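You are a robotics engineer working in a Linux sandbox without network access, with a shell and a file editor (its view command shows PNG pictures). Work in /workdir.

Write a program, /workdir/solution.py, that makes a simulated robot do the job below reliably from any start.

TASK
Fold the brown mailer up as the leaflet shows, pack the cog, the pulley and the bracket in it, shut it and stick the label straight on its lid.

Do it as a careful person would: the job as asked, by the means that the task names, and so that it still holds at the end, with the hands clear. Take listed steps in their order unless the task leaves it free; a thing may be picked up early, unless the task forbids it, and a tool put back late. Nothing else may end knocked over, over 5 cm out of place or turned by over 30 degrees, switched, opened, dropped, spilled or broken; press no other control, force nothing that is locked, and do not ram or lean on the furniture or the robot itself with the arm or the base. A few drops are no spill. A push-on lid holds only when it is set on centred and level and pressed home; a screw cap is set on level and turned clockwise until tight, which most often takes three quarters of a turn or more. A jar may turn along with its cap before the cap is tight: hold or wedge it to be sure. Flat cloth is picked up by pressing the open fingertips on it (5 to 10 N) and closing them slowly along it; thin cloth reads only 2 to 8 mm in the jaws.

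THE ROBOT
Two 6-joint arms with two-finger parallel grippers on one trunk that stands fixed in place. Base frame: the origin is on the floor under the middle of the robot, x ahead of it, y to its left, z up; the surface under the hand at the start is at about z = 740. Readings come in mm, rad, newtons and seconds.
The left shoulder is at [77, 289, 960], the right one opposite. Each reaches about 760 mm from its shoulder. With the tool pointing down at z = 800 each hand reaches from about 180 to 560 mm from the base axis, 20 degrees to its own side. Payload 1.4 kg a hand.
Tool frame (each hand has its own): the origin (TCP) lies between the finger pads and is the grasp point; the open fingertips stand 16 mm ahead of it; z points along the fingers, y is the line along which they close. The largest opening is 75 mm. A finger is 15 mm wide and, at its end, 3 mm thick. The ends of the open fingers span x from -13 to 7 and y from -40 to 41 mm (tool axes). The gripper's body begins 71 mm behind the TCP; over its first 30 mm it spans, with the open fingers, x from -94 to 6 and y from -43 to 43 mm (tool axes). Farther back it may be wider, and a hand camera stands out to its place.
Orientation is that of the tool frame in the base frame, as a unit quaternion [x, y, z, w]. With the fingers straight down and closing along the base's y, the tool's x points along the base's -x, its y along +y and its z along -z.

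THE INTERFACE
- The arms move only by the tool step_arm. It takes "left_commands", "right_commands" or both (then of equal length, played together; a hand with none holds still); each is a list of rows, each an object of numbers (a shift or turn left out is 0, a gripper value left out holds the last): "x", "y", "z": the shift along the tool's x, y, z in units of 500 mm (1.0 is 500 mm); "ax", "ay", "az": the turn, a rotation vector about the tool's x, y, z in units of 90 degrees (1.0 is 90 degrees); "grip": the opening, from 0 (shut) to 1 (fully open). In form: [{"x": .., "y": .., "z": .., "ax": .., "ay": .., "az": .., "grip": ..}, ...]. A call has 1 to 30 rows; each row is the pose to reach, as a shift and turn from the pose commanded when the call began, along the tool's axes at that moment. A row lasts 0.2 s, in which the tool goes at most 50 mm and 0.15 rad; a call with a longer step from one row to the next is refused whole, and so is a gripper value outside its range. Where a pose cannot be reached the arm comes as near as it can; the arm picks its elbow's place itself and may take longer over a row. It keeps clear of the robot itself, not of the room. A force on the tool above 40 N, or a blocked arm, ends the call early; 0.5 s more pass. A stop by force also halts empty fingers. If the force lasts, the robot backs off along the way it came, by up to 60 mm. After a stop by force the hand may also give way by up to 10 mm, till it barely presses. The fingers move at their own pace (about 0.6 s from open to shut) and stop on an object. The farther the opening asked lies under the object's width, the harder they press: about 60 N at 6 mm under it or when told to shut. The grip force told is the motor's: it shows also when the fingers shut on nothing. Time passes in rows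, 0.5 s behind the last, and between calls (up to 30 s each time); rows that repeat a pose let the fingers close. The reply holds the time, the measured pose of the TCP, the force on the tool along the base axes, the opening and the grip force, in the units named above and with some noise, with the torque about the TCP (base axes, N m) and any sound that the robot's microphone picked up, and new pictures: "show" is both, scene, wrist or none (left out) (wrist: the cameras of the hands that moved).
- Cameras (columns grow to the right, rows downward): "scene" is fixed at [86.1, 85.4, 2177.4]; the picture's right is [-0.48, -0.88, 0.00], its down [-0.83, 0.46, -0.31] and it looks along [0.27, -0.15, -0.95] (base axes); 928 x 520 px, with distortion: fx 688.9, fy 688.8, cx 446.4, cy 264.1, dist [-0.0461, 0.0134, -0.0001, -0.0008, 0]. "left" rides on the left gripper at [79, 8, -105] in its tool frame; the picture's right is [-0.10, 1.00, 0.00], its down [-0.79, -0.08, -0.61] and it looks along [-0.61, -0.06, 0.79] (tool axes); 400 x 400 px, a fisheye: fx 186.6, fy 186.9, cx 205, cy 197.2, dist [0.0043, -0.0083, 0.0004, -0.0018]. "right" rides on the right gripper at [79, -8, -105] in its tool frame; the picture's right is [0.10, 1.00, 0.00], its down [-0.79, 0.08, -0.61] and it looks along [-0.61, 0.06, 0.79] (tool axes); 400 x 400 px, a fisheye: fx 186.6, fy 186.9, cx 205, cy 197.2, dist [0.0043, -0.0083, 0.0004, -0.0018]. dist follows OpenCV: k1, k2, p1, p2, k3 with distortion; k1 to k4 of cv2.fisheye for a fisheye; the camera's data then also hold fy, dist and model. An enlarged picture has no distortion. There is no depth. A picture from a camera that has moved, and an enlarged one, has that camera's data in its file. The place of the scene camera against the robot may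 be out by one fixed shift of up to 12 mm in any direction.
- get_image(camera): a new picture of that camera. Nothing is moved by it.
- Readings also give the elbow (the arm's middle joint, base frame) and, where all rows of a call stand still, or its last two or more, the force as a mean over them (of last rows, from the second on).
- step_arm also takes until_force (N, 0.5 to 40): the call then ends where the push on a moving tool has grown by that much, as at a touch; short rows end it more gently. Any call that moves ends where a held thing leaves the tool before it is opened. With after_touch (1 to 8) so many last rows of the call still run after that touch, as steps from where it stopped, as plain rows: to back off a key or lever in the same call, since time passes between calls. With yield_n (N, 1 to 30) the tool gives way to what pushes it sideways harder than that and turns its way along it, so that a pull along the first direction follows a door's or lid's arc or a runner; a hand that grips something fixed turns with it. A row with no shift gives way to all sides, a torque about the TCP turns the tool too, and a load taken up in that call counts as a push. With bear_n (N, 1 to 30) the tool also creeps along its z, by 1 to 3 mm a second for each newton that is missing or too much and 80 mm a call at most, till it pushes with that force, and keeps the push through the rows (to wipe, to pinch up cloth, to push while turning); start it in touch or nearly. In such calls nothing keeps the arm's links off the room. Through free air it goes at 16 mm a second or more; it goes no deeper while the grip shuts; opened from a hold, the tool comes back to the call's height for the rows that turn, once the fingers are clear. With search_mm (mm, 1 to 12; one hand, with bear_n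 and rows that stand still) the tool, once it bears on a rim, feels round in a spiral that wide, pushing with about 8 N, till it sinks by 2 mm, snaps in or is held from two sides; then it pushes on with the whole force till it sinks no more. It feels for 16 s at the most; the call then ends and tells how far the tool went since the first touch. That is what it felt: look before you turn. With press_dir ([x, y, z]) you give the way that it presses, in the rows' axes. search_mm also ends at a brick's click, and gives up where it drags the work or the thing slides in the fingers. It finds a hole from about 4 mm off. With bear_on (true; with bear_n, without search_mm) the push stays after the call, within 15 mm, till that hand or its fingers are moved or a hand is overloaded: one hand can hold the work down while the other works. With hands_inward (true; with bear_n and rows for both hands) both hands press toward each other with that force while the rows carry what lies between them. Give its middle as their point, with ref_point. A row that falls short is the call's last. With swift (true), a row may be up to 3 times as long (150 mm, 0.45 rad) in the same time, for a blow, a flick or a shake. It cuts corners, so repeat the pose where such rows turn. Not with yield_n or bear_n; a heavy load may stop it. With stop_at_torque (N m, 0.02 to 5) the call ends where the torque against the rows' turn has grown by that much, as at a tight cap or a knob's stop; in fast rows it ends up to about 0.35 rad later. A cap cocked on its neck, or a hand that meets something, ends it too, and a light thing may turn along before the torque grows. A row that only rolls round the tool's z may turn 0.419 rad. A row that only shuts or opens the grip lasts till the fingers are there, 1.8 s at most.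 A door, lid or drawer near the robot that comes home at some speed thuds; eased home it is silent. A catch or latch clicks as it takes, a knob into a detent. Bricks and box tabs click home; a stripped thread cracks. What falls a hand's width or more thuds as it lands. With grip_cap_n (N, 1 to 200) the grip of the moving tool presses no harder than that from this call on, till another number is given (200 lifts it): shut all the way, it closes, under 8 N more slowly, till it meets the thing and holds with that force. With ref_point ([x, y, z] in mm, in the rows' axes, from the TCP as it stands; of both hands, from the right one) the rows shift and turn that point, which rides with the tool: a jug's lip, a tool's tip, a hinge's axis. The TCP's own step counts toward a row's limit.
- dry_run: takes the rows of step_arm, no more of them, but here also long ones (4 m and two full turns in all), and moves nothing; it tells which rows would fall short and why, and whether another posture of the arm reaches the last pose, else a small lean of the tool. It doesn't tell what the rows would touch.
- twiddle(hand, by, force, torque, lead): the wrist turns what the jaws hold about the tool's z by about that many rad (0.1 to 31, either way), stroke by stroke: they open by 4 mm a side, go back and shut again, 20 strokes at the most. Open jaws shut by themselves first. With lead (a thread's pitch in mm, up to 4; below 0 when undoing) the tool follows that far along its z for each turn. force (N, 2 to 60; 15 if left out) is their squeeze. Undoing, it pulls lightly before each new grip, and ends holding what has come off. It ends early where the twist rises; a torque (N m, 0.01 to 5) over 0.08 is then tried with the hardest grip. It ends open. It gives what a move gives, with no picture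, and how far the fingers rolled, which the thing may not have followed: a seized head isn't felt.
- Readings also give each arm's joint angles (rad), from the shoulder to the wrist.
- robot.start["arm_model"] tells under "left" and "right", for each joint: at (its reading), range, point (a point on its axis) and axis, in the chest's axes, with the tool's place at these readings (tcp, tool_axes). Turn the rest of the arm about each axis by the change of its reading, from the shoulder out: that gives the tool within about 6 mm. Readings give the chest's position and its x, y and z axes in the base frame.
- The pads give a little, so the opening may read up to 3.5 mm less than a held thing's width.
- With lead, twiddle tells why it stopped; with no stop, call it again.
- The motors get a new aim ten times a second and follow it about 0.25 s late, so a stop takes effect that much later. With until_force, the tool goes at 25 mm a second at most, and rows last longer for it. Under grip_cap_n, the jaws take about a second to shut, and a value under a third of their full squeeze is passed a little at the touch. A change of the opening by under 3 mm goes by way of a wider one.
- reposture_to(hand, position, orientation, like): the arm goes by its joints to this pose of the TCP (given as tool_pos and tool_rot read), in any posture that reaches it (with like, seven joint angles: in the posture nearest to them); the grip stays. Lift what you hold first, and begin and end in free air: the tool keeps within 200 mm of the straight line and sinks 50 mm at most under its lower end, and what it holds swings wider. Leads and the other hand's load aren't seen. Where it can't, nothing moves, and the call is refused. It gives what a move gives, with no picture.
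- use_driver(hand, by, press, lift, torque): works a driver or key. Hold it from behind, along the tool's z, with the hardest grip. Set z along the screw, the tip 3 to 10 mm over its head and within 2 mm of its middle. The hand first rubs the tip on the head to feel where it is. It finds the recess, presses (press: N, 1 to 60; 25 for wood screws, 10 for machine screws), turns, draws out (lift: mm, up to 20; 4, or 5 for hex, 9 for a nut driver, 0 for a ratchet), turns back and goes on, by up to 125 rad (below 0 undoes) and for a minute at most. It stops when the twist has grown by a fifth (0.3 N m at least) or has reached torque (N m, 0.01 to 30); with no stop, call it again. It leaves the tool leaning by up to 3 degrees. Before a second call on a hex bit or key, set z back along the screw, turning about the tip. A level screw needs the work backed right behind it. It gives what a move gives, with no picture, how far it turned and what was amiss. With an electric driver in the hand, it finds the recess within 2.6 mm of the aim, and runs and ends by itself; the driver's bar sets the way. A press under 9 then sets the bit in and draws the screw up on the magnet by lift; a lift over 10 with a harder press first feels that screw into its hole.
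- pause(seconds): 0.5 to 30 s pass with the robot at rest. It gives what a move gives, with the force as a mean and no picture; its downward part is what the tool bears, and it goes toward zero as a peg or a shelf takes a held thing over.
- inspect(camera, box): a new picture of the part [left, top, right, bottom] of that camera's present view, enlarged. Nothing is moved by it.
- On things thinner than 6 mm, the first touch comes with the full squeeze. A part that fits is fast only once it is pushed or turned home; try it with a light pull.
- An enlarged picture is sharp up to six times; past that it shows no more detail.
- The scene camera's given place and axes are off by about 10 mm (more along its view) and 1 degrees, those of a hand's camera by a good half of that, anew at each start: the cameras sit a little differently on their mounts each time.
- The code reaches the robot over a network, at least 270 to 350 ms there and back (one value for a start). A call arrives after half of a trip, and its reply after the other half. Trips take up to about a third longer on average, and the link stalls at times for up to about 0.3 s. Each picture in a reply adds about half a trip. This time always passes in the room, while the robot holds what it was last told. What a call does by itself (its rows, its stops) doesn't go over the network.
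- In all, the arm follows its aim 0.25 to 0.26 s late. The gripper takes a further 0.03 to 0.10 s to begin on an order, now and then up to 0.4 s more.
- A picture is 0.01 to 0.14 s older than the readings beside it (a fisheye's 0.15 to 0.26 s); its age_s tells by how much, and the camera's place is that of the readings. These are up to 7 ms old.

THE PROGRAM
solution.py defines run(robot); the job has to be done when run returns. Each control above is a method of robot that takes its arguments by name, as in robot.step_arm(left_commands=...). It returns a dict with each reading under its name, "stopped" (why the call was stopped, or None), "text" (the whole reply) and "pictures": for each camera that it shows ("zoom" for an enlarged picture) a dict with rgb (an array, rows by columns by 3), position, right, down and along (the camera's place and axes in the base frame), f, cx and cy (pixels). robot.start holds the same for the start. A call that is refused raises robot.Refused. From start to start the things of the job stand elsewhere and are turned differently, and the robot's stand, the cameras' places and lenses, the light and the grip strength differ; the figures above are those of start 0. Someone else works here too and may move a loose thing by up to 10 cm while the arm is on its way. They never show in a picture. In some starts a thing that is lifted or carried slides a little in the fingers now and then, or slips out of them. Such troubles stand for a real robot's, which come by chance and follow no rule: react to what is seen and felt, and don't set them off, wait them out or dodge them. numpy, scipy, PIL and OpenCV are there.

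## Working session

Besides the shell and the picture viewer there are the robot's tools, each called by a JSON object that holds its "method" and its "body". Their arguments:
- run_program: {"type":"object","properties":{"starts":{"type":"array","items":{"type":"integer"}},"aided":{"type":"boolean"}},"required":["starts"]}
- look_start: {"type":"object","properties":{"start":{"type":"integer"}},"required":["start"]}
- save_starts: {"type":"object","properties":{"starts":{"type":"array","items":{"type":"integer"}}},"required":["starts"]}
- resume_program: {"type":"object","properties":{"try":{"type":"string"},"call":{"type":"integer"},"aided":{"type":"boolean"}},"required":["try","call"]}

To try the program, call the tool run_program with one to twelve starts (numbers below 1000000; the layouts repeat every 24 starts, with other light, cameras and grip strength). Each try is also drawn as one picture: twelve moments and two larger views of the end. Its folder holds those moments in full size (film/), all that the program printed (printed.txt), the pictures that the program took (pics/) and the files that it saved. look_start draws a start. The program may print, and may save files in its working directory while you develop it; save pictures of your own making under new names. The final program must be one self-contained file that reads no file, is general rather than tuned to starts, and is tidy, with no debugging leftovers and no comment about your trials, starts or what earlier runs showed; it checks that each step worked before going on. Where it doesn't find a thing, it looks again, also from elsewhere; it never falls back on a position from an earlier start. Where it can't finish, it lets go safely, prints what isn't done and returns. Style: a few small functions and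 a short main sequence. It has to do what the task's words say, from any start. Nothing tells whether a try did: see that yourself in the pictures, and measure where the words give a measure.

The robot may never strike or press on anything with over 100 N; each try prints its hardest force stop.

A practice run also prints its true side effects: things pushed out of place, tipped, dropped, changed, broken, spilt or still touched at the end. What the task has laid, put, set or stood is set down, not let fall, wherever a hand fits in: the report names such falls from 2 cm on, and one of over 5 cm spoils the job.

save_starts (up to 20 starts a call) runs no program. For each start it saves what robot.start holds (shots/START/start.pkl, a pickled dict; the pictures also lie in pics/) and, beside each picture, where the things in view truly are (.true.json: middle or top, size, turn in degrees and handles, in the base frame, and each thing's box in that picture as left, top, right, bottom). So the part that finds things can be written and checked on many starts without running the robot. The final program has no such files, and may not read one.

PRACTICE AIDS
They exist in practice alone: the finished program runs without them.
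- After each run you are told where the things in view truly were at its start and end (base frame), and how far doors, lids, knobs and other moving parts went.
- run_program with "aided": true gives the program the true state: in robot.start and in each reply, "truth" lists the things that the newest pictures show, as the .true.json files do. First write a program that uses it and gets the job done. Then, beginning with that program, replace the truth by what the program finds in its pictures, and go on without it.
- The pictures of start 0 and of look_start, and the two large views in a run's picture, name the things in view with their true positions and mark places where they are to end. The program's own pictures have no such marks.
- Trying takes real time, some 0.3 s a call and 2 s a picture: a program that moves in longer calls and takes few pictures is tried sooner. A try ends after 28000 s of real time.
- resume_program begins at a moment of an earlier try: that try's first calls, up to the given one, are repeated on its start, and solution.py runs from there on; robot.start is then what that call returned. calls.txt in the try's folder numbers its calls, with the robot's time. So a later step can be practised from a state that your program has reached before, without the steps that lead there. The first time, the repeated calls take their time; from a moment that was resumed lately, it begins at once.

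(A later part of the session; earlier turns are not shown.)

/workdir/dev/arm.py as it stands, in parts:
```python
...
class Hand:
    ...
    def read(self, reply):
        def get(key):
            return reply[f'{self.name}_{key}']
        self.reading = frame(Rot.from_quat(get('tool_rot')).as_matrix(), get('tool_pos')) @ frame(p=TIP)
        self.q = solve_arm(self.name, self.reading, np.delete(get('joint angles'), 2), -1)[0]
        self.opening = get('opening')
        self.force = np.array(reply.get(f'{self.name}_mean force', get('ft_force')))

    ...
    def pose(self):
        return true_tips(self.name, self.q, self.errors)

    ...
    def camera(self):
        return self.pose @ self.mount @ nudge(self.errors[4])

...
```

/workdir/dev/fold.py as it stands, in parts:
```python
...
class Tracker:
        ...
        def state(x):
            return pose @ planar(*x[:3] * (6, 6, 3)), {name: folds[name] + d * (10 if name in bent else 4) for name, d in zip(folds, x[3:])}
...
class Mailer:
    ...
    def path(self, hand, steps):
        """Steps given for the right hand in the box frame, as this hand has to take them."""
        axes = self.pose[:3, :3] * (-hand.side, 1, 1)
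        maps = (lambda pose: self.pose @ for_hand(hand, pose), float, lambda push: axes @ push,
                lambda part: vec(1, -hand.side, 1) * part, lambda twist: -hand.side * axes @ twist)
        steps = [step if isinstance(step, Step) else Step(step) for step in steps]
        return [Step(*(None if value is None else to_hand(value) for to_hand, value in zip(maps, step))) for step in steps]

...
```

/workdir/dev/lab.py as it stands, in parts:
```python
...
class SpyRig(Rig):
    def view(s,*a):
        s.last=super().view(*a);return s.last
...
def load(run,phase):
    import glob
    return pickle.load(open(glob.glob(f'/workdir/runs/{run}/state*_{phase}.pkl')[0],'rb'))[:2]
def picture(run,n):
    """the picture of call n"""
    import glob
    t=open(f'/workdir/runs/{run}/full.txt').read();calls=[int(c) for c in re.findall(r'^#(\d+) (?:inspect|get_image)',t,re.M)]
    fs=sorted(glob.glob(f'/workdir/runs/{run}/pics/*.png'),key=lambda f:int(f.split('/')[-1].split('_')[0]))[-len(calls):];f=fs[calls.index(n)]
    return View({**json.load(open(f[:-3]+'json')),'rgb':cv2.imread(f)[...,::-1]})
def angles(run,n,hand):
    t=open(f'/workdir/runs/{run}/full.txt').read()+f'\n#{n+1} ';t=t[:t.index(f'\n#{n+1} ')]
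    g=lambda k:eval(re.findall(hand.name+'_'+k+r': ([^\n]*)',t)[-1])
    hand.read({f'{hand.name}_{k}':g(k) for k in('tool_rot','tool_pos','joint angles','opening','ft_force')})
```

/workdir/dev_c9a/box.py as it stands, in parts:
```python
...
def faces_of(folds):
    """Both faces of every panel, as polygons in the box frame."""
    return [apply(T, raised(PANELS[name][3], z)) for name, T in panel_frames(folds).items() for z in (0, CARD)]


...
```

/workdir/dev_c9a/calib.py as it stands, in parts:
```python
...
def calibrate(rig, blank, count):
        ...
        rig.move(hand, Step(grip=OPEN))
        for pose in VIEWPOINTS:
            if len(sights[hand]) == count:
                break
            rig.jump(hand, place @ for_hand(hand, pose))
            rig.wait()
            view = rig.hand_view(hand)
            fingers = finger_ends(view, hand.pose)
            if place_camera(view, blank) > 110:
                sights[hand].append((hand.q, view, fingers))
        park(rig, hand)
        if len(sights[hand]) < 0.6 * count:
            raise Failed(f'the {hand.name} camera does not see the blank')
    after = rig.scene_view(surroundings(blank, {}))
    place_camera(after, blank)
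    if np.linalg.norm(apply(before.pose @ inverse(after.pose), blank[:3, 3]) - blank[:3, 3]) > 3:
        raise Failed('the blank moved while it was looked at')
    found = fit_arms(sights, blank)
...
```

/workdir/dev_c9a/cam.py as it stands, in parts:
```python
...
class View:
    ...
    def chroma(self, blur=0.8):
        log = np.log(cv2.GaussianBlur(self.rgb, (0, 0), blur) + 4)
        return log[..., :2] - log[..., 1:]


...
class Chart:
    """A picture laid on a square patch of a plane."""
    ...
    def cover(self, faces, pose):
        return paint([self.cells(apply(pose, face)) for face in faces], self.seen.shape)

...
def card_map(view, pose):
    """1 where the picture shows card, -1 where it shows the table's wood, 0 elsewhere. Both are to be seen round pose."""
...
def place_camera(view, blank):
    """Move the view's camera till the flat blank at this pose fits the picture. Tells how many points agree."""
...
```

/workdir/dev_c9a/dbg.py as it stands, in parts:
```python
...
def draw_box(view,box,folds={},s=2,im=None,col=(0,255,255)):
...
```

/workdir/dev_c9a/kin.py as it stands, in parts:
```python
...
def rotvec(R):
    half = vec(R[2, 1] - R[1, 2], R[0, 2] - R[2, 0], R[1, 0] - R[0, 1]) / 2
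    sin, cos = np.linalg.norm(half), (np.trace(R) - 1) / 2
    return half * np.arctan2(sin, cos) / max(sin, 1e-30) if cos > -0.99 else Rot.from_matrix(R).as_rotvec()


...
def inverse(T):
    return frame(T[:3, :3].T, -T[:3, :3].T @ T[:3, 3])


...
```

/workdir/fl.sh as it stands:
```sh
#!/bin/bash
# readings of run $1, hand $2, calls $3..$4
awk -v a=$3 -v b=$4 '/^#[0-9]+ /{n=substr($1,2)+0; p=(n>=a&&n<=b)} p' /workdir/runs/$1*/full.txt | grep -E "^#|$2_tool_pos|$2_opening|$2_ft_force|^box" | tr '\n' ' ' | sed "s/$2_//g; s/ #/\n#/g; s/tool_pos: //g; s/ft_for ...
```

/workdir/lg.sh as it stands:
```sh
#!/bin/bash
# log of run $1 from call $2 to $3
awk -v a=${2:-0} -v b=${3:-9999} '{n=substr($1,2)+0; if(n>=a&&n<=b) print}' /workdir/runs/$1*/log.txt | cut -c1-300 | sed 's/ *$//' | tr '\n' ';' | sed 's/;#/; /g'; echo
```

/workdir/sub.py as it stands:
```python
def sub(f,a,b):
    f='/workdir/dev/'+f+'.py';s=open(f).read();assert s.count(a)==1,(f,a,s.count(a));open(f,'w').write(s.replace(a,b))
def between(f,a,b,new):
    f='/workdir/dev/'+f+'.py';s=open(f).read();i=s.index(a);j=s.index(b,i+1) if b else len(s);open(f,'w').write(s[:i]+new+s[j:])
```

```bash
cd /workdir; ./lg.sh 090_start28 200 300; ./fl.sh 090_start28 right 240 262; grep -n "STOP\|stopped\|Stopped" runs/090_start25/log.txt runs/090_start31/log.txt runs/090_start33/log.txt| grep -v "left the tool" | cut -c1-260 | head -20; cat dev/dbg.py
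```

```text
#207 calibrated (8 12) 60 549; 207 G (17 -9.4 -1.1); 209 found cog (-0.6 -3.9) 0.9; 210 found bracket (-1.7 -2.5 10) 0.66; 215 close look cog ((-9 0) 0) 0.81; 216 grasped 41 43; 217 aside cog (485 338) (460 410) 0.38; 224 found cog (-1.1 -5) 0.9; 225 found bracket (-1.7 -2.5 10) 0.66; 226 == recalibrate; 229 walls   0.69; 233 lift_flap   0.74; 243 start_walls RI=32 RT=12; 247 lift_flap   0.74; 255 STOP row 2 (right hand): the force on the tool passed its limit at 40 N; 274 FAIL main:52 walls steps:100 start_walls steps:17 regrip arm:21 require arm.Failed: the side flap slipped from the fingers;
#240 {12} [373.9, -200.9, 790.6] F [0.4, -1.6, 2.9] o 2.4 box[391, 8, 742] -95 t0 RI=39 RT=11
#241 {6} [370.1, -234.9, 848.6] F [3.2, -1.2, -1.2] o 25.2 box[391, 8, 742] -95 t0 RI=32 RT=12
#242 {'left_commands': 8} [370.2, -235.5, 849.3] F [0.5, 0.4, -0.5] o 25.2 box[391, 8, 742] -95 t0 RI=32 RT=12
#244 {'left_commands': 13, 13} [399.2, 20.9, 841.7] F [-0.9, -0.8, 0.3] o 0.0 box[391, 8, 742] -95 t0 LFE=1
#245 {5} [408.1, 140.6, 776.0] F [-3.1, -2.5, 0.8] o 0.0 box[391, 8, 742] -95 t0 LFE=1
#246 {7} [408.9, 138.7, 748.6] F [0.1, -0.2, 14.1] o 0.0 box[391, 8, 741] -95 t0 LFE=1
#248 {'left_commands': 3} [408.8, 138.4, 748.5] F [-0.9, -1.5, 15.0] o 0.0 box[391, 8, 741] -95 t0 LFE=1
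#249 {'left_commands': 5} [408.8, 138.4, 748.5] F [0.2, -0.1, 14.6] o 0.0 box[391, 8, 741] -95 t0 LFE=1
#250 {'left_commands': 3, 3} [408.4, 139.8, 749.1] F [-0.8, -7.0, 17.7] o 0.0 box[391, 8, 741] -95 t0 LFE=1 LT=1
#251 {'left_commands': 10} [408.4, 139.8, 749.1] F [-0.7, -6.0, 15.7] o 0.0 box[391, 8, 741] -95 t0 LFE=1 LI=42 LT=16
#252 {'left_commands': 9, 9} [404.0, 137.2, 749.1] F [-0.9, -1.8, 16.6] o 0.0 box[357, 12, 742] -107 t0 LFE=1 LI=64 LT=11
#253 {'left_commands': 5} [405.6, 137.1, 749.1] F [0.1, -0.8, 13.8] o 0.0 box[343, 17, 742] -114 t0 LFE=1 LI=58 LT=27
#254 {'left_commands': 12} [404.7, 140.6, 751.0] F [-1.3, -1.9, 14.8] o 0.0 box[350, 18, 745] -110 t3 front=3 LFE=1 LI=42 LT=8
#255 {'left_commands': 8} [407.1, 144.4, 755.1] F [0.9, 0.5, 0.2] o 0.0 box[351, 18, 742] -111 t0 front=1 LFE=1 LI=34 LO=1 LT=10
#256 {5, 'left_commands': 5} [406.1, 139.4, 748.2] F [-1.6, -2.2, 14.8] o 0.0 box[351, 17, 741] -111 t0 front=1 LFE=1 LI=33 LT=10
#257 {'left_commands': 6} [406.7, 137.8, 749.5] F [-1.1, -1.4, 15.3] o 0.0 box[347, 17, 742] -112 t1 front=1 LFE=1 LI=38 LT=11
#258 {6} [411.1, 139.9, 783.0] F [0.8, 1.2, -0.3] o 0.0 box[339, 20, 744] -114 t3 front=1 LFE=1 LI=38 LO=-1 LT=10
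#259 {14} [307.3, -17.6, 783.3] F [2.4, 1.1, -1.5] o 0.0 box[338, 20, 744] -114 t3 front=1 LI=38 LO=-1 LT=10 RT=12
#260 {8} [302.1, -22.5, 756.8] F [0.7, 0.1, 22.4] o 0.0 box[337, 20, 744] -114 t3 front=1 LI=39 LO=-2 LT=11 RT=12
#261 {'left_commands': 13} [254.9, -70.5, 716.9] F [-2.7, -2.4, 2.0] o 0.0 box[302, 24, 767] -105 t56 front=3 LI=67 LO=-43 LT=16 RI=31 RO=-1 RT=11
#262 {'left_commands': 7} [240.4, -75.0, 721.6] F [-3.9, -0.5, 8.9] o 0.0 box[316, 20, 759] -113 t34 front=1 LI=54 LO=-32 LT=15 RI=31 RT=11 
runs/090_start25/log.txt:59:#357 STOP row 1 (left hand): the force on the tool passed its limit at 40 N
runs/090_start31/log.txt:10:#65 STOP row 4 (left hand): the force on the tool passed its limit at 40 N
runs/090_start31/log.txt:25:#109 STOP row 14 (right hand): the force on the tool passed its limit at 40 N
from cam import *
import json,pickle,os,sys
np.set_printoptions(precision=2,suppress=True,linewidth=200)
NAMES={'front wall':'front','back wall':'back','lid':'lid','tuck flap':'tuck'}
for s in HANDS: NAMES.update({f'{s} front ear':f'{s} front ear',f'{s} back ear':f'{s} back ear',f'{s} outer wall':f'{s} outer',f'{s} wall top':f'{s} top',f'{s} inner wall':f'{s} inner',f'{s} lid wing':f'{s} wing'})
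PIV={'front':(0,-51.5),'back':(0,51.5),'lid':(0,119.5),'tuck':(0,219.3)}
for sg,s in ((-1,'left'),(1,'right')): PIV.update({f'{s} front ear':(sg*89.9,-86.3),f'{s} back ear':(sg*89.9,86.3),f'{s} outer':(sg*93.2,0),f'{s} top':(sg*161.3,0),f'{s} inner':(sg*168.1,0),f'{s} wing':(sg*82.1,167.7)})
def true_folds(truth):
    return {NAMES[t['name'][13:]]:t['now'] for t in truth if 'now' in t and t['name'].startswith('brown')}
def true_box(truth,flat=True):
    m=[t for t in truth if t['name']=='brown mailer'][0]
    A=[(0,0)];B=[m['centre'][:2]]
    for t in truth:
        if 'pivot' in t and t['name'].startswith('brown'):
            n=NAMES[t['name'][13:]]
            if flat or PANELS[n][0]=='floor': A.append(PIV[n]);B.append(t['pivot'][:2])
    A=np.pad(np.array(A,float),((0,0),(0,1)));B=np.array(B)
    f=lambda x:frame(turn(EZ,x[2]),(x[0],x[1],TABLE))
    r=least_squares(lambda x:np.r_[(apply(f(x),A)[:,:2]-B).ravel(),x[2]-m['yaw']],[*m['centre'][:2],m['yaw']])
    return f(r.x)
def xyyaw(B): return np.r_[B[:2,3],np.degrees(np.arctan2(B[1,0],B[0,0]))]
def draw_box(view,box,folds={},s=2,im=None,col=(0,255,255)):
    if im is None: im=cv2.resize(view.rgb[...,::-1].astype(np.uint8),None,fx=s,fy=s,interpolation=cv2.INTER_CUBIC)
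    F=panel_frames(folds)
    for n,p in PANELS.items():
        o=p[3]; pts=np.vstack([a+np.linspace(0,1,8)[:,None]*(b-a) for a,b in zip(o,np.roll(o,-1,0))])
        px=view.project(apply(box@F[n],np.c_[pts,np.full(len(pts),CARD/2)]))
        cv2.polylines(im,[np.int32(((px+.5)*s-.5)*16)],True,col,1,cv2.LINE_AA,4)
    return im

class Spy:
    """wraps the robot: counts calls, logs"""
    def __init__(s,robot,n0=0):
        s._r=robot; s.start=robot.start; s.Refused=robot.Refused; s.n=n0; s.last=robot.start; s.truth=robot.start.get('truth',[])
        s.folds={};s.told={}
        s.f=open('log.txt','a'); s.full=open('full.txt','a')
    def __getattr__(s,name):
        def call(**kw):
            r=getattr(s._r,name)(**kw); s.n+=1; s.last=r
            if 'truth' in r: s.truth=r['truth'];s.folds.update(true_folds(s.truth))
            s.full.write(f'#{s.n} {name} '+str({k:(len(v) if 'commands' in k else v) for k,v in kw.items()})+'\n'+r['text']+'\n'+s.state()+'\n'); s.full.flush()
            if r.get('stopped'):
                s.log('STOP',r['stopped'].split(';')[0][11:].replace(' (the readings are from after the stop)',''));s.stops=s.__dict__.get('stops',0)+('left the tool' not in r['stopped'])
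                assert s.stops<5,'too many stops'
            for l in r['text'].split('\n'):
                if 'sound' in l or 'heard' in l or 'click' in l or 'leant' in l or 'out of reach' in l: s.log(l.replace('out of reach, approached as far as the arm can','OOR'))
            return r
        return call
    def state(s):
        m=[t for t in s.truth if t['name']=='brown mailer']
        ab=lambda k:''.join(w[0] for w in k.split()).upper() if ' ' in k else k
        return (f"box{[int(x) for x in m[0]['centre']]} {m[0]['yaw']:.0f} t{m[0]['tilt']:.0f} " if m else '')+' '.join(f'{ab(k)}={v:.0f}' for k,v in sorted(true_folds(s.truth).items()) if abs(v)>.5)
    def changes(s):
        m=[t for t in s.truth if t['name']=='brown mailer']
        ab=lambda k:''.join(w[0] for w in k.split()).upper() if ' ' in k else k
        now={ab(k):v for k,v in s.folds.items()}
        if m: now.update(X=m[0]['centre'][0],Y=m[0]['centre'][1],Z=m[0]['centre'][2]-741,yaw=m[0]['yaw'],tilt=m[0]['tilt'])
        ch={k:v for k,v in now.items() if abs(v-s.told.get(k,0))>1.2};s.told.update(ch)
        return ' '.join(f'{k}={v:.0f}' for k,v in sorted(ch.items()))
    def log(s,*a):
        print(f'#{s.n}',*a,file=s.f,flush=True)
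```

```bash
cd /workdir; grep -h calibrated runs/089_*/log.txt runs/090_*/log.txt | tr '\n' ';'; echo; ./lg.sh 090_start28 0 207; ./fl.sh 090_start28 left 128 170 120 | grep -v "pause\|get_image"; ls runs/090_start28/*.pkl | grep state
```

```text
#46 calibrated (6 6) 0.91 2.95;#182 calibrated (12 12) 0.84 2.45;#46 calibrated (6 6) 0.9 2.53;#46 calibrated (6 6) 0.74 2.68;#172 calibrated (12 12) 0.9 4.03;#46 calibrated (4 6) 2.17 11;#46 calibrated (6 5) 0.82 2.15;#187 calibrated (12 12) 0.83 2.41;#46 calibrated (6 6) 1.02 3.04;#182 calibrated (12 11) 1.16 4.91;#46 calibrated (5 6) 0.82 2.97;#46 calibrated (6 6) 0.92 2.99;#218 calibrated (12 12) 1.1 4.04;#46 calibrated (6 6) 0.95 3.2;#225 calibrated (12 12) 0.96 3.17;#46 calibrated (6 6) 0.88 2.6;#208 calibrated (12 12) 0.99 2.81;#46 calibrated (6 6) 0.71 1.91;#181 calibrated (12 12) 1 3.41;#46 calibrated (5 5) 1.2 5.07;#193 calibrated (12 12) 1.13 4.16;#46 calibrated (6 6) 0.91 2.51;#199 calibrated (12 12) 0.94 3.5;#46 calibrated (6 6) 0.79 2.73;#176 calibrated (12 12) 0.86 3.54;#55 calibrated (6 6) 3 11;#207 calibrated (8 12) 60 549;#46 calibrated (6 6) 0.81 2.66;#46 calibrated (6 6) 1.08 3.42;#226 calibrated (12 12) 0.93 2.88;#46 calibrated (6 6) 0.86 2.73;#189 calibrated (12 12) 0.96 4.21;#46 calibrated (6 6) 0.88 2.6;#189 calibrated (12 11) 1.08 5.33;#46 calibrated (6 6) 0.93 3.79;#46 calibrated (6 6) 0.94 2.68;#205 calibrated (12 12) 0.93 3.14;#52 calibrated (6 6) 1.06 3.11;#201 calibrated (12 12) 1.08 4.3;
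#55 calibrated (6 6) 3 11; 55 G (16 27 1.4); 59 found bracket (-0.2 0 7.6) 0.66; 62 table 300 596 (400 25) (405 25); 62 == survey; 65 found bracket (-0.2 0 7.6) 0.67; 70 close look cog ((-6 0) 0) 0.78; 71 grasped 40 43; 72 aside cog (450 188) (460 375) 26; 80 found bracket (-0.2 0 7.6) 0.67; 85 close look pulley ((-3 3) 0) 0.82; 86 grasped 36 39; 87 aside pulley (601 155) (580 340) 19; 95 found bracket (-0.2 0 7.6) 0.67; 96 == clear; 97 bring_blank X=478 Y=-143 yaw=155  0.74; 104 bring_blank X=460 Y=22; 111 bring_blank X=438 Y=56 yaw=-168; 118 bring_blank X=400 Y=36 yaw=-118  0.7; 123 bring_blank X=391 Y=9 yaw=-95  0.7; 127 == bring; 207 calibrated (8 12) 60 549; 207 G (17 -9.4 -1.1);
#130 {4} [206.1, 534.1, 1000.7] F [-0.3, 0.0, 0.3] o 74.9 box[391, 9, 742] -95 t0 
#131 reposture_to {'hand': 'left', 'position': [390.6169958025397, 186.8972845150079, 871.2445193726086], 'orientation':
#134 reposture_to {'hand': 'left', 'position': [343.3928064952222, 175.10527332415532, 844.3683057000587], 'orientation'
#137 reposture_to {'hand': 'left', 'position': [312.51527609092045, 71.7258573698634, 853.0402718994623], 'orientation':
#140 reposture_to {'hand': 'left', 'position': [387.549301137935, 8.19147233283143, 860.4138685505608], 'orientation': [
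#143 reposture_to {'hand': 'left', 'position': [345.41333918459753, 80.54655666930995, 851.2291523672164], 'orientation'
#146 reposture_to {'hand': 'left', 'position': [445.1018233141561, 132.39152939888734, 862.5095388551929], 'orientation'
#149 reposture_to {'hand': 'left', 'position': [496.9610081181512, 78.72983636442848, 833.7369820645645], 'orientation':
#152 reposture_to {'hand': 'left', 'position': [442.8035185099888, 147.2085292401244, 834.0139377638807], 'orientation':
#155 reposture_to {'hand': 'left', 'position': [348.4325530156297, 140.44467654258105, 829.0791524919729], 'orientation'
#158 reposture_to {'hand': 'left', 'position': [418.29818137254483, 192.96748003887086, 850.1915364678114], 'orientation
#161 reposture_to {'hand': 'left', 'position': [334.8689853660648, 97.85012568645868, 822.7130580436667], 'orientation':
#164 reposture_to {'hand': 'left', 'position': [382.0745542672933, 104.96923557395364, 810.5847516827066], 'orientation'
#167 reposture_to {'hand': 'left', 'position': [205.91093213986338, 533.9841489587938, 1001.5634919090493], 'orientation
#168 {'right_commands': 4} [205.9, 534.7, 999.7] F [0.9, -0.5, -0.8] o 74.9 box[391, 9, 742] -95 t0 
#169 reposture_to {'hand': 'right', 'position': [383.20176913367567, -160.79942165909216, 867.4628270501316], 'orientati
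runs/090_start28/state127_bring.pkl
runs/090_start28/state226_recalibrate.pkl
runs/090_start28/state62_survey.pkl
runs/090_start28/state96_clear.pkl
```

```bash
cd /workdir; cat > t50.py <<'E'
import sys; sys.path.insert(0,'/workdir/dev')
from lab import *
run='090_start28'
box,_=load(run,'bring');h=box.rig.left
blank=box.pose
ims=[]
for n in range(133,167,3):
    angles(run,n-1,h);v=picture(run,n);v.pose=h.camera;p0=v.pose
    card=card_map(v,blank)
    a=place_camera(v,blank);d=inverse(p0)@v.pose
    print(n,a,d[:3,3],np.degrees(rotvec(d[:3,:3])))
    im=draw_box(v,blank,s=1);ims.append(np.vstack([im,np.dstack([np.uint8(127+127*card)]*3)]))
cv2.imwrite('v/a.png',cv2.resize(np.vstack([np.hstack(ims[:6]),np.hstack(ims[6:])]),None,fx=.62,fy=.62,interpolation=cv2.INTER_AREA))
E
python t50.py
```

```text
133 290 [ 1.28 -5.66  1.56] [-1.23 -0.32  0.03]
136 91 [  73.01   35.07 -371.73] [ 4.55 -2.46  2.  ]
139 203 [ 3.64 -1.93 -0.49] [-0.46 -0.34 -0.35]
142 210 [ 0.55 -0.86 -0.44] [ 0.04 -0.05  0.42]
145 140 [-216.17 -125.69 -377.38] [ 9.   -9.41 30.43]
148 415 [ 2.79 -0.5  -0.51] [-0.28 -0.28  0.14]
151 95 [-335.52  -37.53 -300.94] [-0.94  6.43 -9.8 ]
154 119 [-76.82  44.69 -99.98] [ 2.55 -8.47  9.06]
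157 90 [-338.55  128.86 -144.52] [ 3.01 -2.98 -2.34]
160 173 [ 1.43 -4.61  1.23] [-0.86  0.22  0.76]
163 108 [  -9.59 -120.62 -360.66] [ 4.72  7.1  -0.13]
166 173 [ 2.43 -0.33 -0.71] [-0.48  0.02 -0.37]
```

View /workdir/v/a.png

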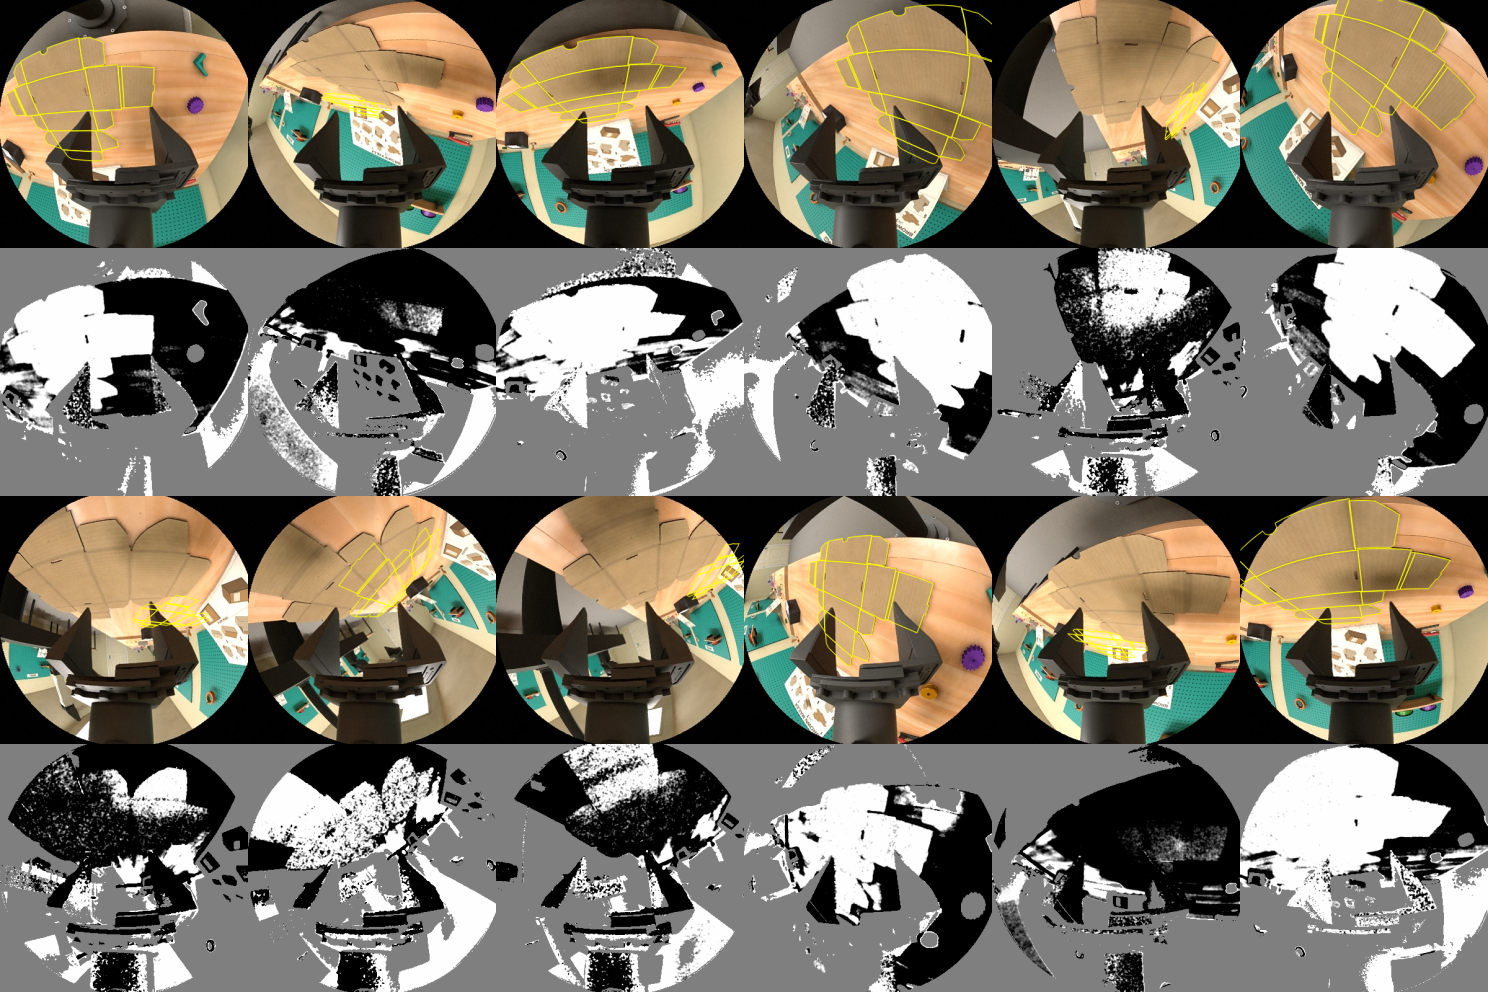

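```bash
cd /workdir; cat > t51.py <<'E'
# collect calibration views (second calibration) of runs 089/090 with their priors
import sys; sys.path.insert(0,'/workdir/dev')
from lab import *
import glob
out=[]
for d in sorted(glob.glob('runs/089_*')+glob.glob('runs/090_*')):
    run=d[5:]
    f=glob.glob(d+'/state*_bring.pkl')
    if not f: continue
    n0=int(re.findall(r'state(\d+)',f[0])[0])
    box,_=load(run,'bring')
    t=open(d+'/full.txt').read()
    calls=[(int(n),c) for n,c in re.findall(r"^#(\d+) get_image \{'camera': '(left|right)'",t,re.M) if n0<int(n)<n0+80]
    for n,c in calls:
        h=getattr(box.rig,c);angles(run,n-1,h);v=picture(run,n);v.pose=h.camera;v.rgb=np.uint8(v.rgb)
        out.append((run,n,c,v,box.pose))
pickle.dump(out,open('v/calviews.pkl','wb'));print(len(out))
E
time python t51.py
cat > t52.py <<'E'
import sys; sys.path.insert(0,'/workdir/dev')
from lab import *
import collections
out=pickle.load(open('v/calviews.pkl','rb'))
R=collections.defaultdict(list)
for run,n,c,v,blank in out:
    v.rgb=np.float32(v.rgb)
    ch=Chart(v,blank,280,3);m=ch.cover(faces_of({}),blank);ins=cv2.erode(m,np.ones((9,9)))>0;o=cv2.dilate(m,np.ones((9,9)))==0
    red,yel=np.moveaxis(v.chroma(),-1,0);hue=ch.of(red-.6*yel);w=ch.of(red+yel);r=ch.of(v.rgb[...,0]);ok=(w>.25)&(r>70)
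    R[run,c].append([np.median(hue[ins&ok]),np.median(hue[o&ok]),np.median(r[ins&ok]),np.percentile(r[ins&ok],99),np.median(r[o&ok]),np.mean(r[o&ok]>245),np.mean(r[ins&ok]>245)])
for k,v in R.items():
    v=np.array(v)
    if v[:,5].max()>.03: print(k,np.median(v,0)[:5],v[:,3].max().round(),v[:,5:].max(0))
E
python t52.py
```

```text
408
('089_start26', 'left') [ -0.03   0.07 153.05 170.75 208.06] 181.0 [0.16 0.  ]
('089_start33', 'left') [ -0.01   0.06 169.71 183.4  213.26] 198.0 [0.18 0.  ]
('089_start33', 'right') [ -0.03   0.03 179.79 202.22 232.45] 228.0 [0.85 0.  ]
('089_start36', 'left') [ -0.02   0.04 171.12 189.85 226.  ] 216.0 [0.25 0.  ]
('089_start44', 'left') [  0.01   0.08 174.06 184.83 223.55] 203.0 [0.35 0.  ]
('090_start26', 'left') [ -0.03   0.07 154.12 169.45 209.64] 186.0 [0.12 0.  ]
('090_start28', 'left') [  0.     0.01 200.9  224.01 253.83] 244.0 [0.92 0.01]
('090_start33', 'left') [ -0.01   0.06 173.5  188.5  223.63] 195.0 [0.16 0.  ]
('090_start33', 'right') [ -0.03   0.04 175.81 199.9  232.82] 223.0 [0.69 0.  ]
real	0m4.824s
user	0m3.617s
sys	0m0.618s
```

```bash
cd /workdir; python - <<'E'
from sub import *
between('cam','def card_map','def outline_in','''def card_map(view, pose):
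    """1 where the picture shows card, -1 where it shows the table's wood, 0 elsewhere. Both are to be seen round pose.
    The wood is the redder of the two, and the only one so bright that its red may clip."""
    red, yellow = np.moveaxis(view.chroma(), -1, 0)
    hue, warmth, chart = red - 0.6 * yellow, red + yellow, Chart(view, pose, 280, 3)
    light = cv2.GaussianBlur(view.rgb[..., 0], (0, 0), 0.8)
    near = (chart.of(warmth) > 0.25) & (chart.of(light) > 70)
    unclipped = chart.of(hue)[near & (chart.of(light) < 240)]
    if len(unclipped) < 200:
        return np.zeros_like(hue)
    hue = np.where(light > 243, np.maximum(hue, np.percentile(unclipped, 15) + 0.09), hue)
    hues = chart.of(hue)[near]
    card, wood = np.percentile(hues, (4, 90))
    for _ in range(4):
        card, wood = np.median(hues[hues < (card + wood) / 2]), np.median(hues[hues >= (card + wood) / 2])
    excess = (card + wood) / 2 - hue
    warm = (warmth > 0.62 * np.median(chart.of(warmth)[near])) & (np.abs(excess) < 0.2) & (light > 30)
    return np.float32(np.clip(excess / (0.3 * (wood - card)), -1, 1) * warm)


''')
E
cat > t53.py <<'E'
import sys; sys.path.insert(0,'/workdir/'+sys.argv[1])
from lab import *
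import collections
out=pickle.load(open('v/calviews.pkl','rb'))
R=collections.defaultdict(list)
for run,n,c,v,blank in out:
    if not run.startswith('090') and run[-2:] not in ('36','44','24','29'): continue
    v.rgb=np.float32(v.rgb);p0=v.pose
    a=place_camera(v,blank);d=inverse(p0)@v.pose
    R[run[4:][5:],c[0]].append((a,np.linalg.norm(d[:3,3]),np.degrees(np.linalg.norm(rotvec(d[:3,:3])))))
for k,v in R.items():
    v=np.array(v);print(*k,int(v[:,0].min()),int(v[:,0].mean()),f'{v[:,1].max():.0f} {v[:,2].max():.1f}',end=' | ')
print()
E
(python t53.py dev > v/o1.txt &  python t53.py dev_c9a > v/o2.txt; wait); cat v/o1.txt v/o2.txt
```

```text
24 l 215 331 4 0.6 | 24 r 240 352 3 0.7 | 29 l 248 355 4 0.5 | 29 r 237 362 4 0.5 | 36 l 189 260 4 0.8 | 36 r 232 304 3 0.8 | 44 l 205 350 5 0.5 | 44 r 225 330 3 0.4 | 25 l 195 333 3 0.5 | 25 r 199 327 3 0.5 | 26 l 237 347 4 0.5 | 26 r 255 362 5 0.4 | 28 l 217 300 6 1.1 | 28 r 231 303 5 1.0 | 31 l 202 317 6 0.7 | 31 r 243 347 4 0.9 | 32 l 236 347 6 0.6 | 32 r 269 375 4 0.7 | 33 l 213 291 4 0.6 | 33 r 217 300 4 0.6 | 35 l 211 332 4 0.7 | 35 r 261 367 4 0.4 | 46 l 198 288 4 0.6 | 46 r 229 298 4 0.6 | 
24 l 218 330 4 0.6 | 24 r 245 352 3 0.7 | 29 l 248 357 4 0.5 | 29 r 237 362 4 0.5 | 36 l 190 260 4 0.8 | 36 r 232 303 3 0.8 | 44 l 202 348 5 0.5 | 44 r 216 329 3 0.4 | 25 l 196 331 3 0.5 | 25 r 201 326 3 0.5 | 26 l 235 347 4 0.5 | 26 r 252 361 4 0.3 | 28 l 90 175 453 33.1 | 28 r 232 301 5 1.0 | 31 l 195 316 6 0.7 | 31 r 241 345 4 0.9 | 32 l 232 346 6 0.6 | 32 r 270 373 4 0.7 | 33 l 197 289 4 0.6 | 33 r 0 273 450 3.2 | 35 l 210 331 4 0.7 | 35 r 259 367 4 0.4 | 46 l 210 288 4 0.6 | 46 r 223 297 4 0.5 | 
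```

```bash
cd /workdir; python - <<'E'
from sub import *
sub('calib','''            if place_camera(view, blank) > 110:
''','''            if place_camera(view, blank) > 110 and np.linalg.norm(view.pose[:3, 3] - hand.camera[:3, 3]) < 80:
''')
E
./lg.sh 090_start25 340 365; ./fl.sh 090_start25 left 353 360 170; ./lg.sh 090_start31 55 112; ./fl.sh 090_start31 left 61 68 130;  ./fl.sh 090_start31 right 105 112 130; grep -A12 "^#357 " runs/090_start25/full.txt | cut -c1-250 | head -12;  grep -A10 "^#109 " runs/090_start31/full.txt | cut -c1-250 | head -4
```

```text
#343 raise_side LI=27; 348 == left_side; 350 lock_side LBE=89 LFE=89 LI=116 LO=88 LT=27 lid=-0; 357 STOP row 1 (left hand): the force on the tool passed its limit at 40 N; 359 heard: click;
#353 {10} [419.1, 194.7, 767.1] F [0.7, -0.4, 10.3] o 15.3 box[403, 105, 743] -91 t1 back=90 LBE=90 LFE=90 LI=119 LO=90 LT=55 LW=-1 lid=2 RW=-1 tuck=2
#354 {7} [417.6, 196.8, 764.8] F [0.8, -0.3, 17.2] o 11.7 box[403, 105, 744] -91 t1 back=90 LBE=90 LFE=90 LI=108 LO=90 LT=70 LW=-1 lid=2 RW=-1 tuck=2
#355 {7} [414.5, 197.9, 763.0] F [0.5, -0.6, 19.9] o 10.5 box[403, 105, 743] -91 t1 back=90 LBE=90 LFE=90 LI=109 LO=90 LT=70 LW=-1 lid=2 RW=-1 tuck=2
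#356 {6} [414.1, 197.8, 762.5] F [-0.4, 0.1, 22.2] o 11.7 box[403, 105, 744] -91 t2 back=90 LBE=90 LFE=90 LI=109 LO=90 LT=70 LW=-1 lid=2 RW=-1 tuck=2
#357 {6} [424.8, 195.3, 769.9] F [1.3, -0.1, -0.7] o 8.7 box[408, 104, 745] -91 t2 back=90 LBE=90 LFE=90 LI=112 LO=90 LT=68 LW=-1 lid=2 RW=-1 tuck=2
#358 {'right_commands': 8, 8} [412.2, 197.8, 759.1] F [-2.0, 0.8, 24.7] o 8.7 box[403, 106, 742] -91 t0 back=90 LBE=90 LFE=90 LI=111 LO=90 LT=69 LW=-1 lid=2 RW=-1 tuck=2
#359 {5} [413.0, 198.0, 759.4] F [0.7, -0.2, 24.0] o 9.9 box[402, 106, 744] -91 t1 back=90 LBE=90 LFE=90 LI=86 LO=90 LT=94 LW=-1 lid=2 RW=-1 tuck=2
#360 {6} [418.9, 197.6, 763.4] F [0.7, -0.3, 6.9] o 13.8 box[402, 106, 746] -91 t3 back=90 LBE=90 LFE=90 LI=86 LO=90 LT=94 LW=-1 lid=2 RW=-1 tuck=2 
#57 found pulley (-0.8 -3.3) 0.93; 61 close look pulley ((-4 6) 0) 0.87; 62 grasped 36 39; 63 aside pulley (400 310) (380 375) 13; 65 STOP row 4 (left hand): the force on the tool passed its limit at 40 N; 73 found pulley (-0.5 -4.4) 0.91; 77 close look cog ((-3 5) 0) 0.78; 78 grasped 41 43; 79 aside cog (330 257) (460 410) 45; 86 found cog (-2.3 -4.7) 0.89; 88 found pulley (-0.5 -4.4) 0.91; 92 close look bracket ((-6 -6) -0) 0.56; 93 grasped 43 44; 94 aside bracket (499 81) (620 340) 50; 101 found cog (-2.3 -4.7) 0.89; 102 found bracket (-3.2 -5.1 -1.3) 0.83; 103 found pulley (-0.5 -4.4) 0.91; 103 == clear; 104 bring_blank X=384 Y=-142 yaw=32; 109 STOP row 14 (right hand): the force on the tool passed its limit at 40 N; 112 bring_blank X=442 Y=-24;
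#61 get_image {'camera': 'left'} box[384, -142, 741] 32 t0 
#62 {15} [395.1, 314.6, 762.4] F [0.5, -1.8, 1.6] o 36.1 box[384, -142, 741] 32 t0 
#63 {3} [393.8, 314.7, 799.8] F [2.4, 0.3, -1.7] o 36.1 box[384, -142, 741] 32 t0 
#64 {3} [378.8, 375.9, 798.8] F [1.8, 0.1, -0.1] o 36.1 box[384, -142, 741] 32 t0 
#65 {4} [377.7, 375.3, 762.7] F [-1.3, -0.1, 1.3] o 36.1 box[384, -142, 741] 32 t0 
#66 {5} [377.9, 374.8, 762.8] F [-0.6, 0.4, 0.1] o 56.6 box[384, -142, 741] 32 t0 
#67 {6} [373.3, 377.0, 890.6] F [0.3, 0.3, -1.7] o 56.6 box[384, -142, 741] 32 t0 
#68 reposture_to {'hand': 'left', 'position': [376.3053046091074, 375.2740012788987, 887.8038470294184], 'orientation': [-0.117007
#105 reposture_to {'hand': 'left', 'position': [353.5070957422389, 5.673882309747987, 881.2279577165338], 'orientation': [0.363294
#106 reposture_to {'hand': 'right', 'position': [353.66136238343245, -220.4947383138533, 873.062470878313], 'orientation': [-0.365
#107 {'left_commands': 4, 4} [354.4, -220.4, 781.4] F [0.4, -0.1, 1.8] o 0.0 box[384, -142, 741] 32 t0 
#108 {'left_commands': 6, 6} [352.7, -220.1, 756.0] F [-2.2, -1.6, 13.8] o 0.0 box[384, -142, 741] 32 t0 
#109 {'left_commands': 14, 14} [413.0, -108.4, 757.4] F [0.0, 0.4, -0.7] o 0.0 box[436, -39, 742] 31 t0 
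#110 {'left_commands': 3, 3} [420.1, -90.3, 757.2] F [-0.4, -2.3, 5.7] o 0.0 box[442, -24, 742] 31 t0 
#111 {'left_commands': 7, 7} [413.8, -97.9, 783.4] F [1.5, 0.7, -1.0] o 0.0 box[442, -24, 742] 31 t0 
#357 step_arm {'left_commands': 6}
time: 700.0
left_tool_pos: [424.8, 195.3, 769.9]
left_tool_rot: [-0.023, 0.929, -0.004, 0.368]
left_ft_force: [1.3, -0.1, -0.7]
left_mean force: [-0.93, 0.31, 23.46]
left_ft_torque: [0.04, -0.06, 0.01]
left_opening: 8.7
left_gripper_force: 33.9
left_joint angles: [0.354, 0.442, 0.0, 2.445, -0.466, 1.82, 0.309]
left_elbow: [185.0, 254.2, 1198.8]
right_tool_pos: [455.8, 43.1, 932.2]
#109 step_arm {'left_commands': 14, 'right_commands': 14}
time: 147.8
left_tool_pos: [412.6, 113.0, 766.0]
left_tool_rot: [0.36, 0.907, -0.112, 0.189]
```

```bash
cd /workdir; ./lg.sh 090_start33 385 470; awk '/^#[0-9]+ /{n=$1" "$2} /^box/{s=$1$2$3$4$5; if(s!=p) print n, s; p=s}' runs/090_start33/full.txt | awk '{n=substr($1,2)+0; if(n>385) print}' | tr '\n' ';'
```

```text
#385 packed? cog (55 8) 0.82; 386 pack; 388 found bracket (4.3 -5.1 1.9) 0.7; 393 close look bracket ((-5 1) 4) 0.63; 394 grasped 43 44; 402 pack X=410; 403 packed? bracket None 0; 408 packed? bracket (32 43) 0.86; 411 pack X=400 Y=35 tuck=-1 yaw=-113; 417 close look pulley ((-1 3) 0) 0.83; 418 grasped 36 39; 426 pack; 427 packed? pulley (-1 11) 0.88; 427 == packing; 432 fold_flaps   !RI-13 0.49; 432 FAIL shut:106 fold_flaps lab:23 look fold:149 look arm:21 require arm.Failed: the mailer is not to be seen as it should be;
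#398 step_arm box[410,109,741]-94t0;#405 step_arm box[401,34,754]-113t14;#407 step_arm box[400,35,741]-113t0;
```

```bash
cd /workdir; ./fl.sh 090_start33 left 403 411 150; cat > t54.py <<'E'
import sys; sys.path.insert(0,'/workdir/dev')
from lab import *
run='090_start33'
ims=[cv2.resize(np.uint8(picture(run,n).rgb[...,::-1]),(400,400)) for n in (403,408,411,430)]
cv2.imwrite('v/a.png',np.hstack(ims))
E
python t54.py
```

```text
#404 reposture_to {'hand': 'left', 'position': [384.7154403457288, 260.1184899457962, 918.3227892237128], 'orientation': [0.2332613768242804, 0.967343
#405 {8} [421.0, 104.6, 871.3] F [-1.1, 1.3, 0.7] o 74.6 box[401, 34, 754] -113 t14 back=90 front=90 LBE=90 LFE=90 LI=87 LO=90 LT=93 LW=-1 lid=-2 tuck
#406 get_image {'camera': 'left'} box[401, 34, 754] -113 t14 back=90 front=90 LBE=90 LFE=90 LI=87 LO=90 LT=93 LW=-1 lid=-2 tuck=-1
#407 {8} [387.2, 311.3, 918.2] F [-0.4, -0.1, 0.0] o 74.6 box[400, 35, 741] -113 t0 back=90 front=90 LBE=90 LFE=90 LI=87 LO=90 LT=93 LW=-1 lid=-1 tuck
#408 reposture_to {'hand': 'left', 'position': [197.68830692207854, 561.2441109653917, 1001.7972327650514], 'orientation': [0.019371108393443998, 0.99Traceback (most recent call last):
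  File "/workdir/t54.py", line 4, in <module>
    ims=[cv2.resize(np.uint8(picture(run,n).rgb[...,::-1]),(400,400)) for n in (403,408,411,430)]
                             ~~~~~~~^^^^^^^
  File "/workdir/dev/lab.py", line 71, in picture
    fs=sorted(glob.glob(f'/workdir/runs/{run}/pics/*.png'),key=lambda f:int(f.split('/')[-1].split('_')[0]))[-len(calls):];f=fs[calls.index(n)]
                                                                                                                                ~~~~~~~~~~~^^^
ValueError: 408 is not in list
```

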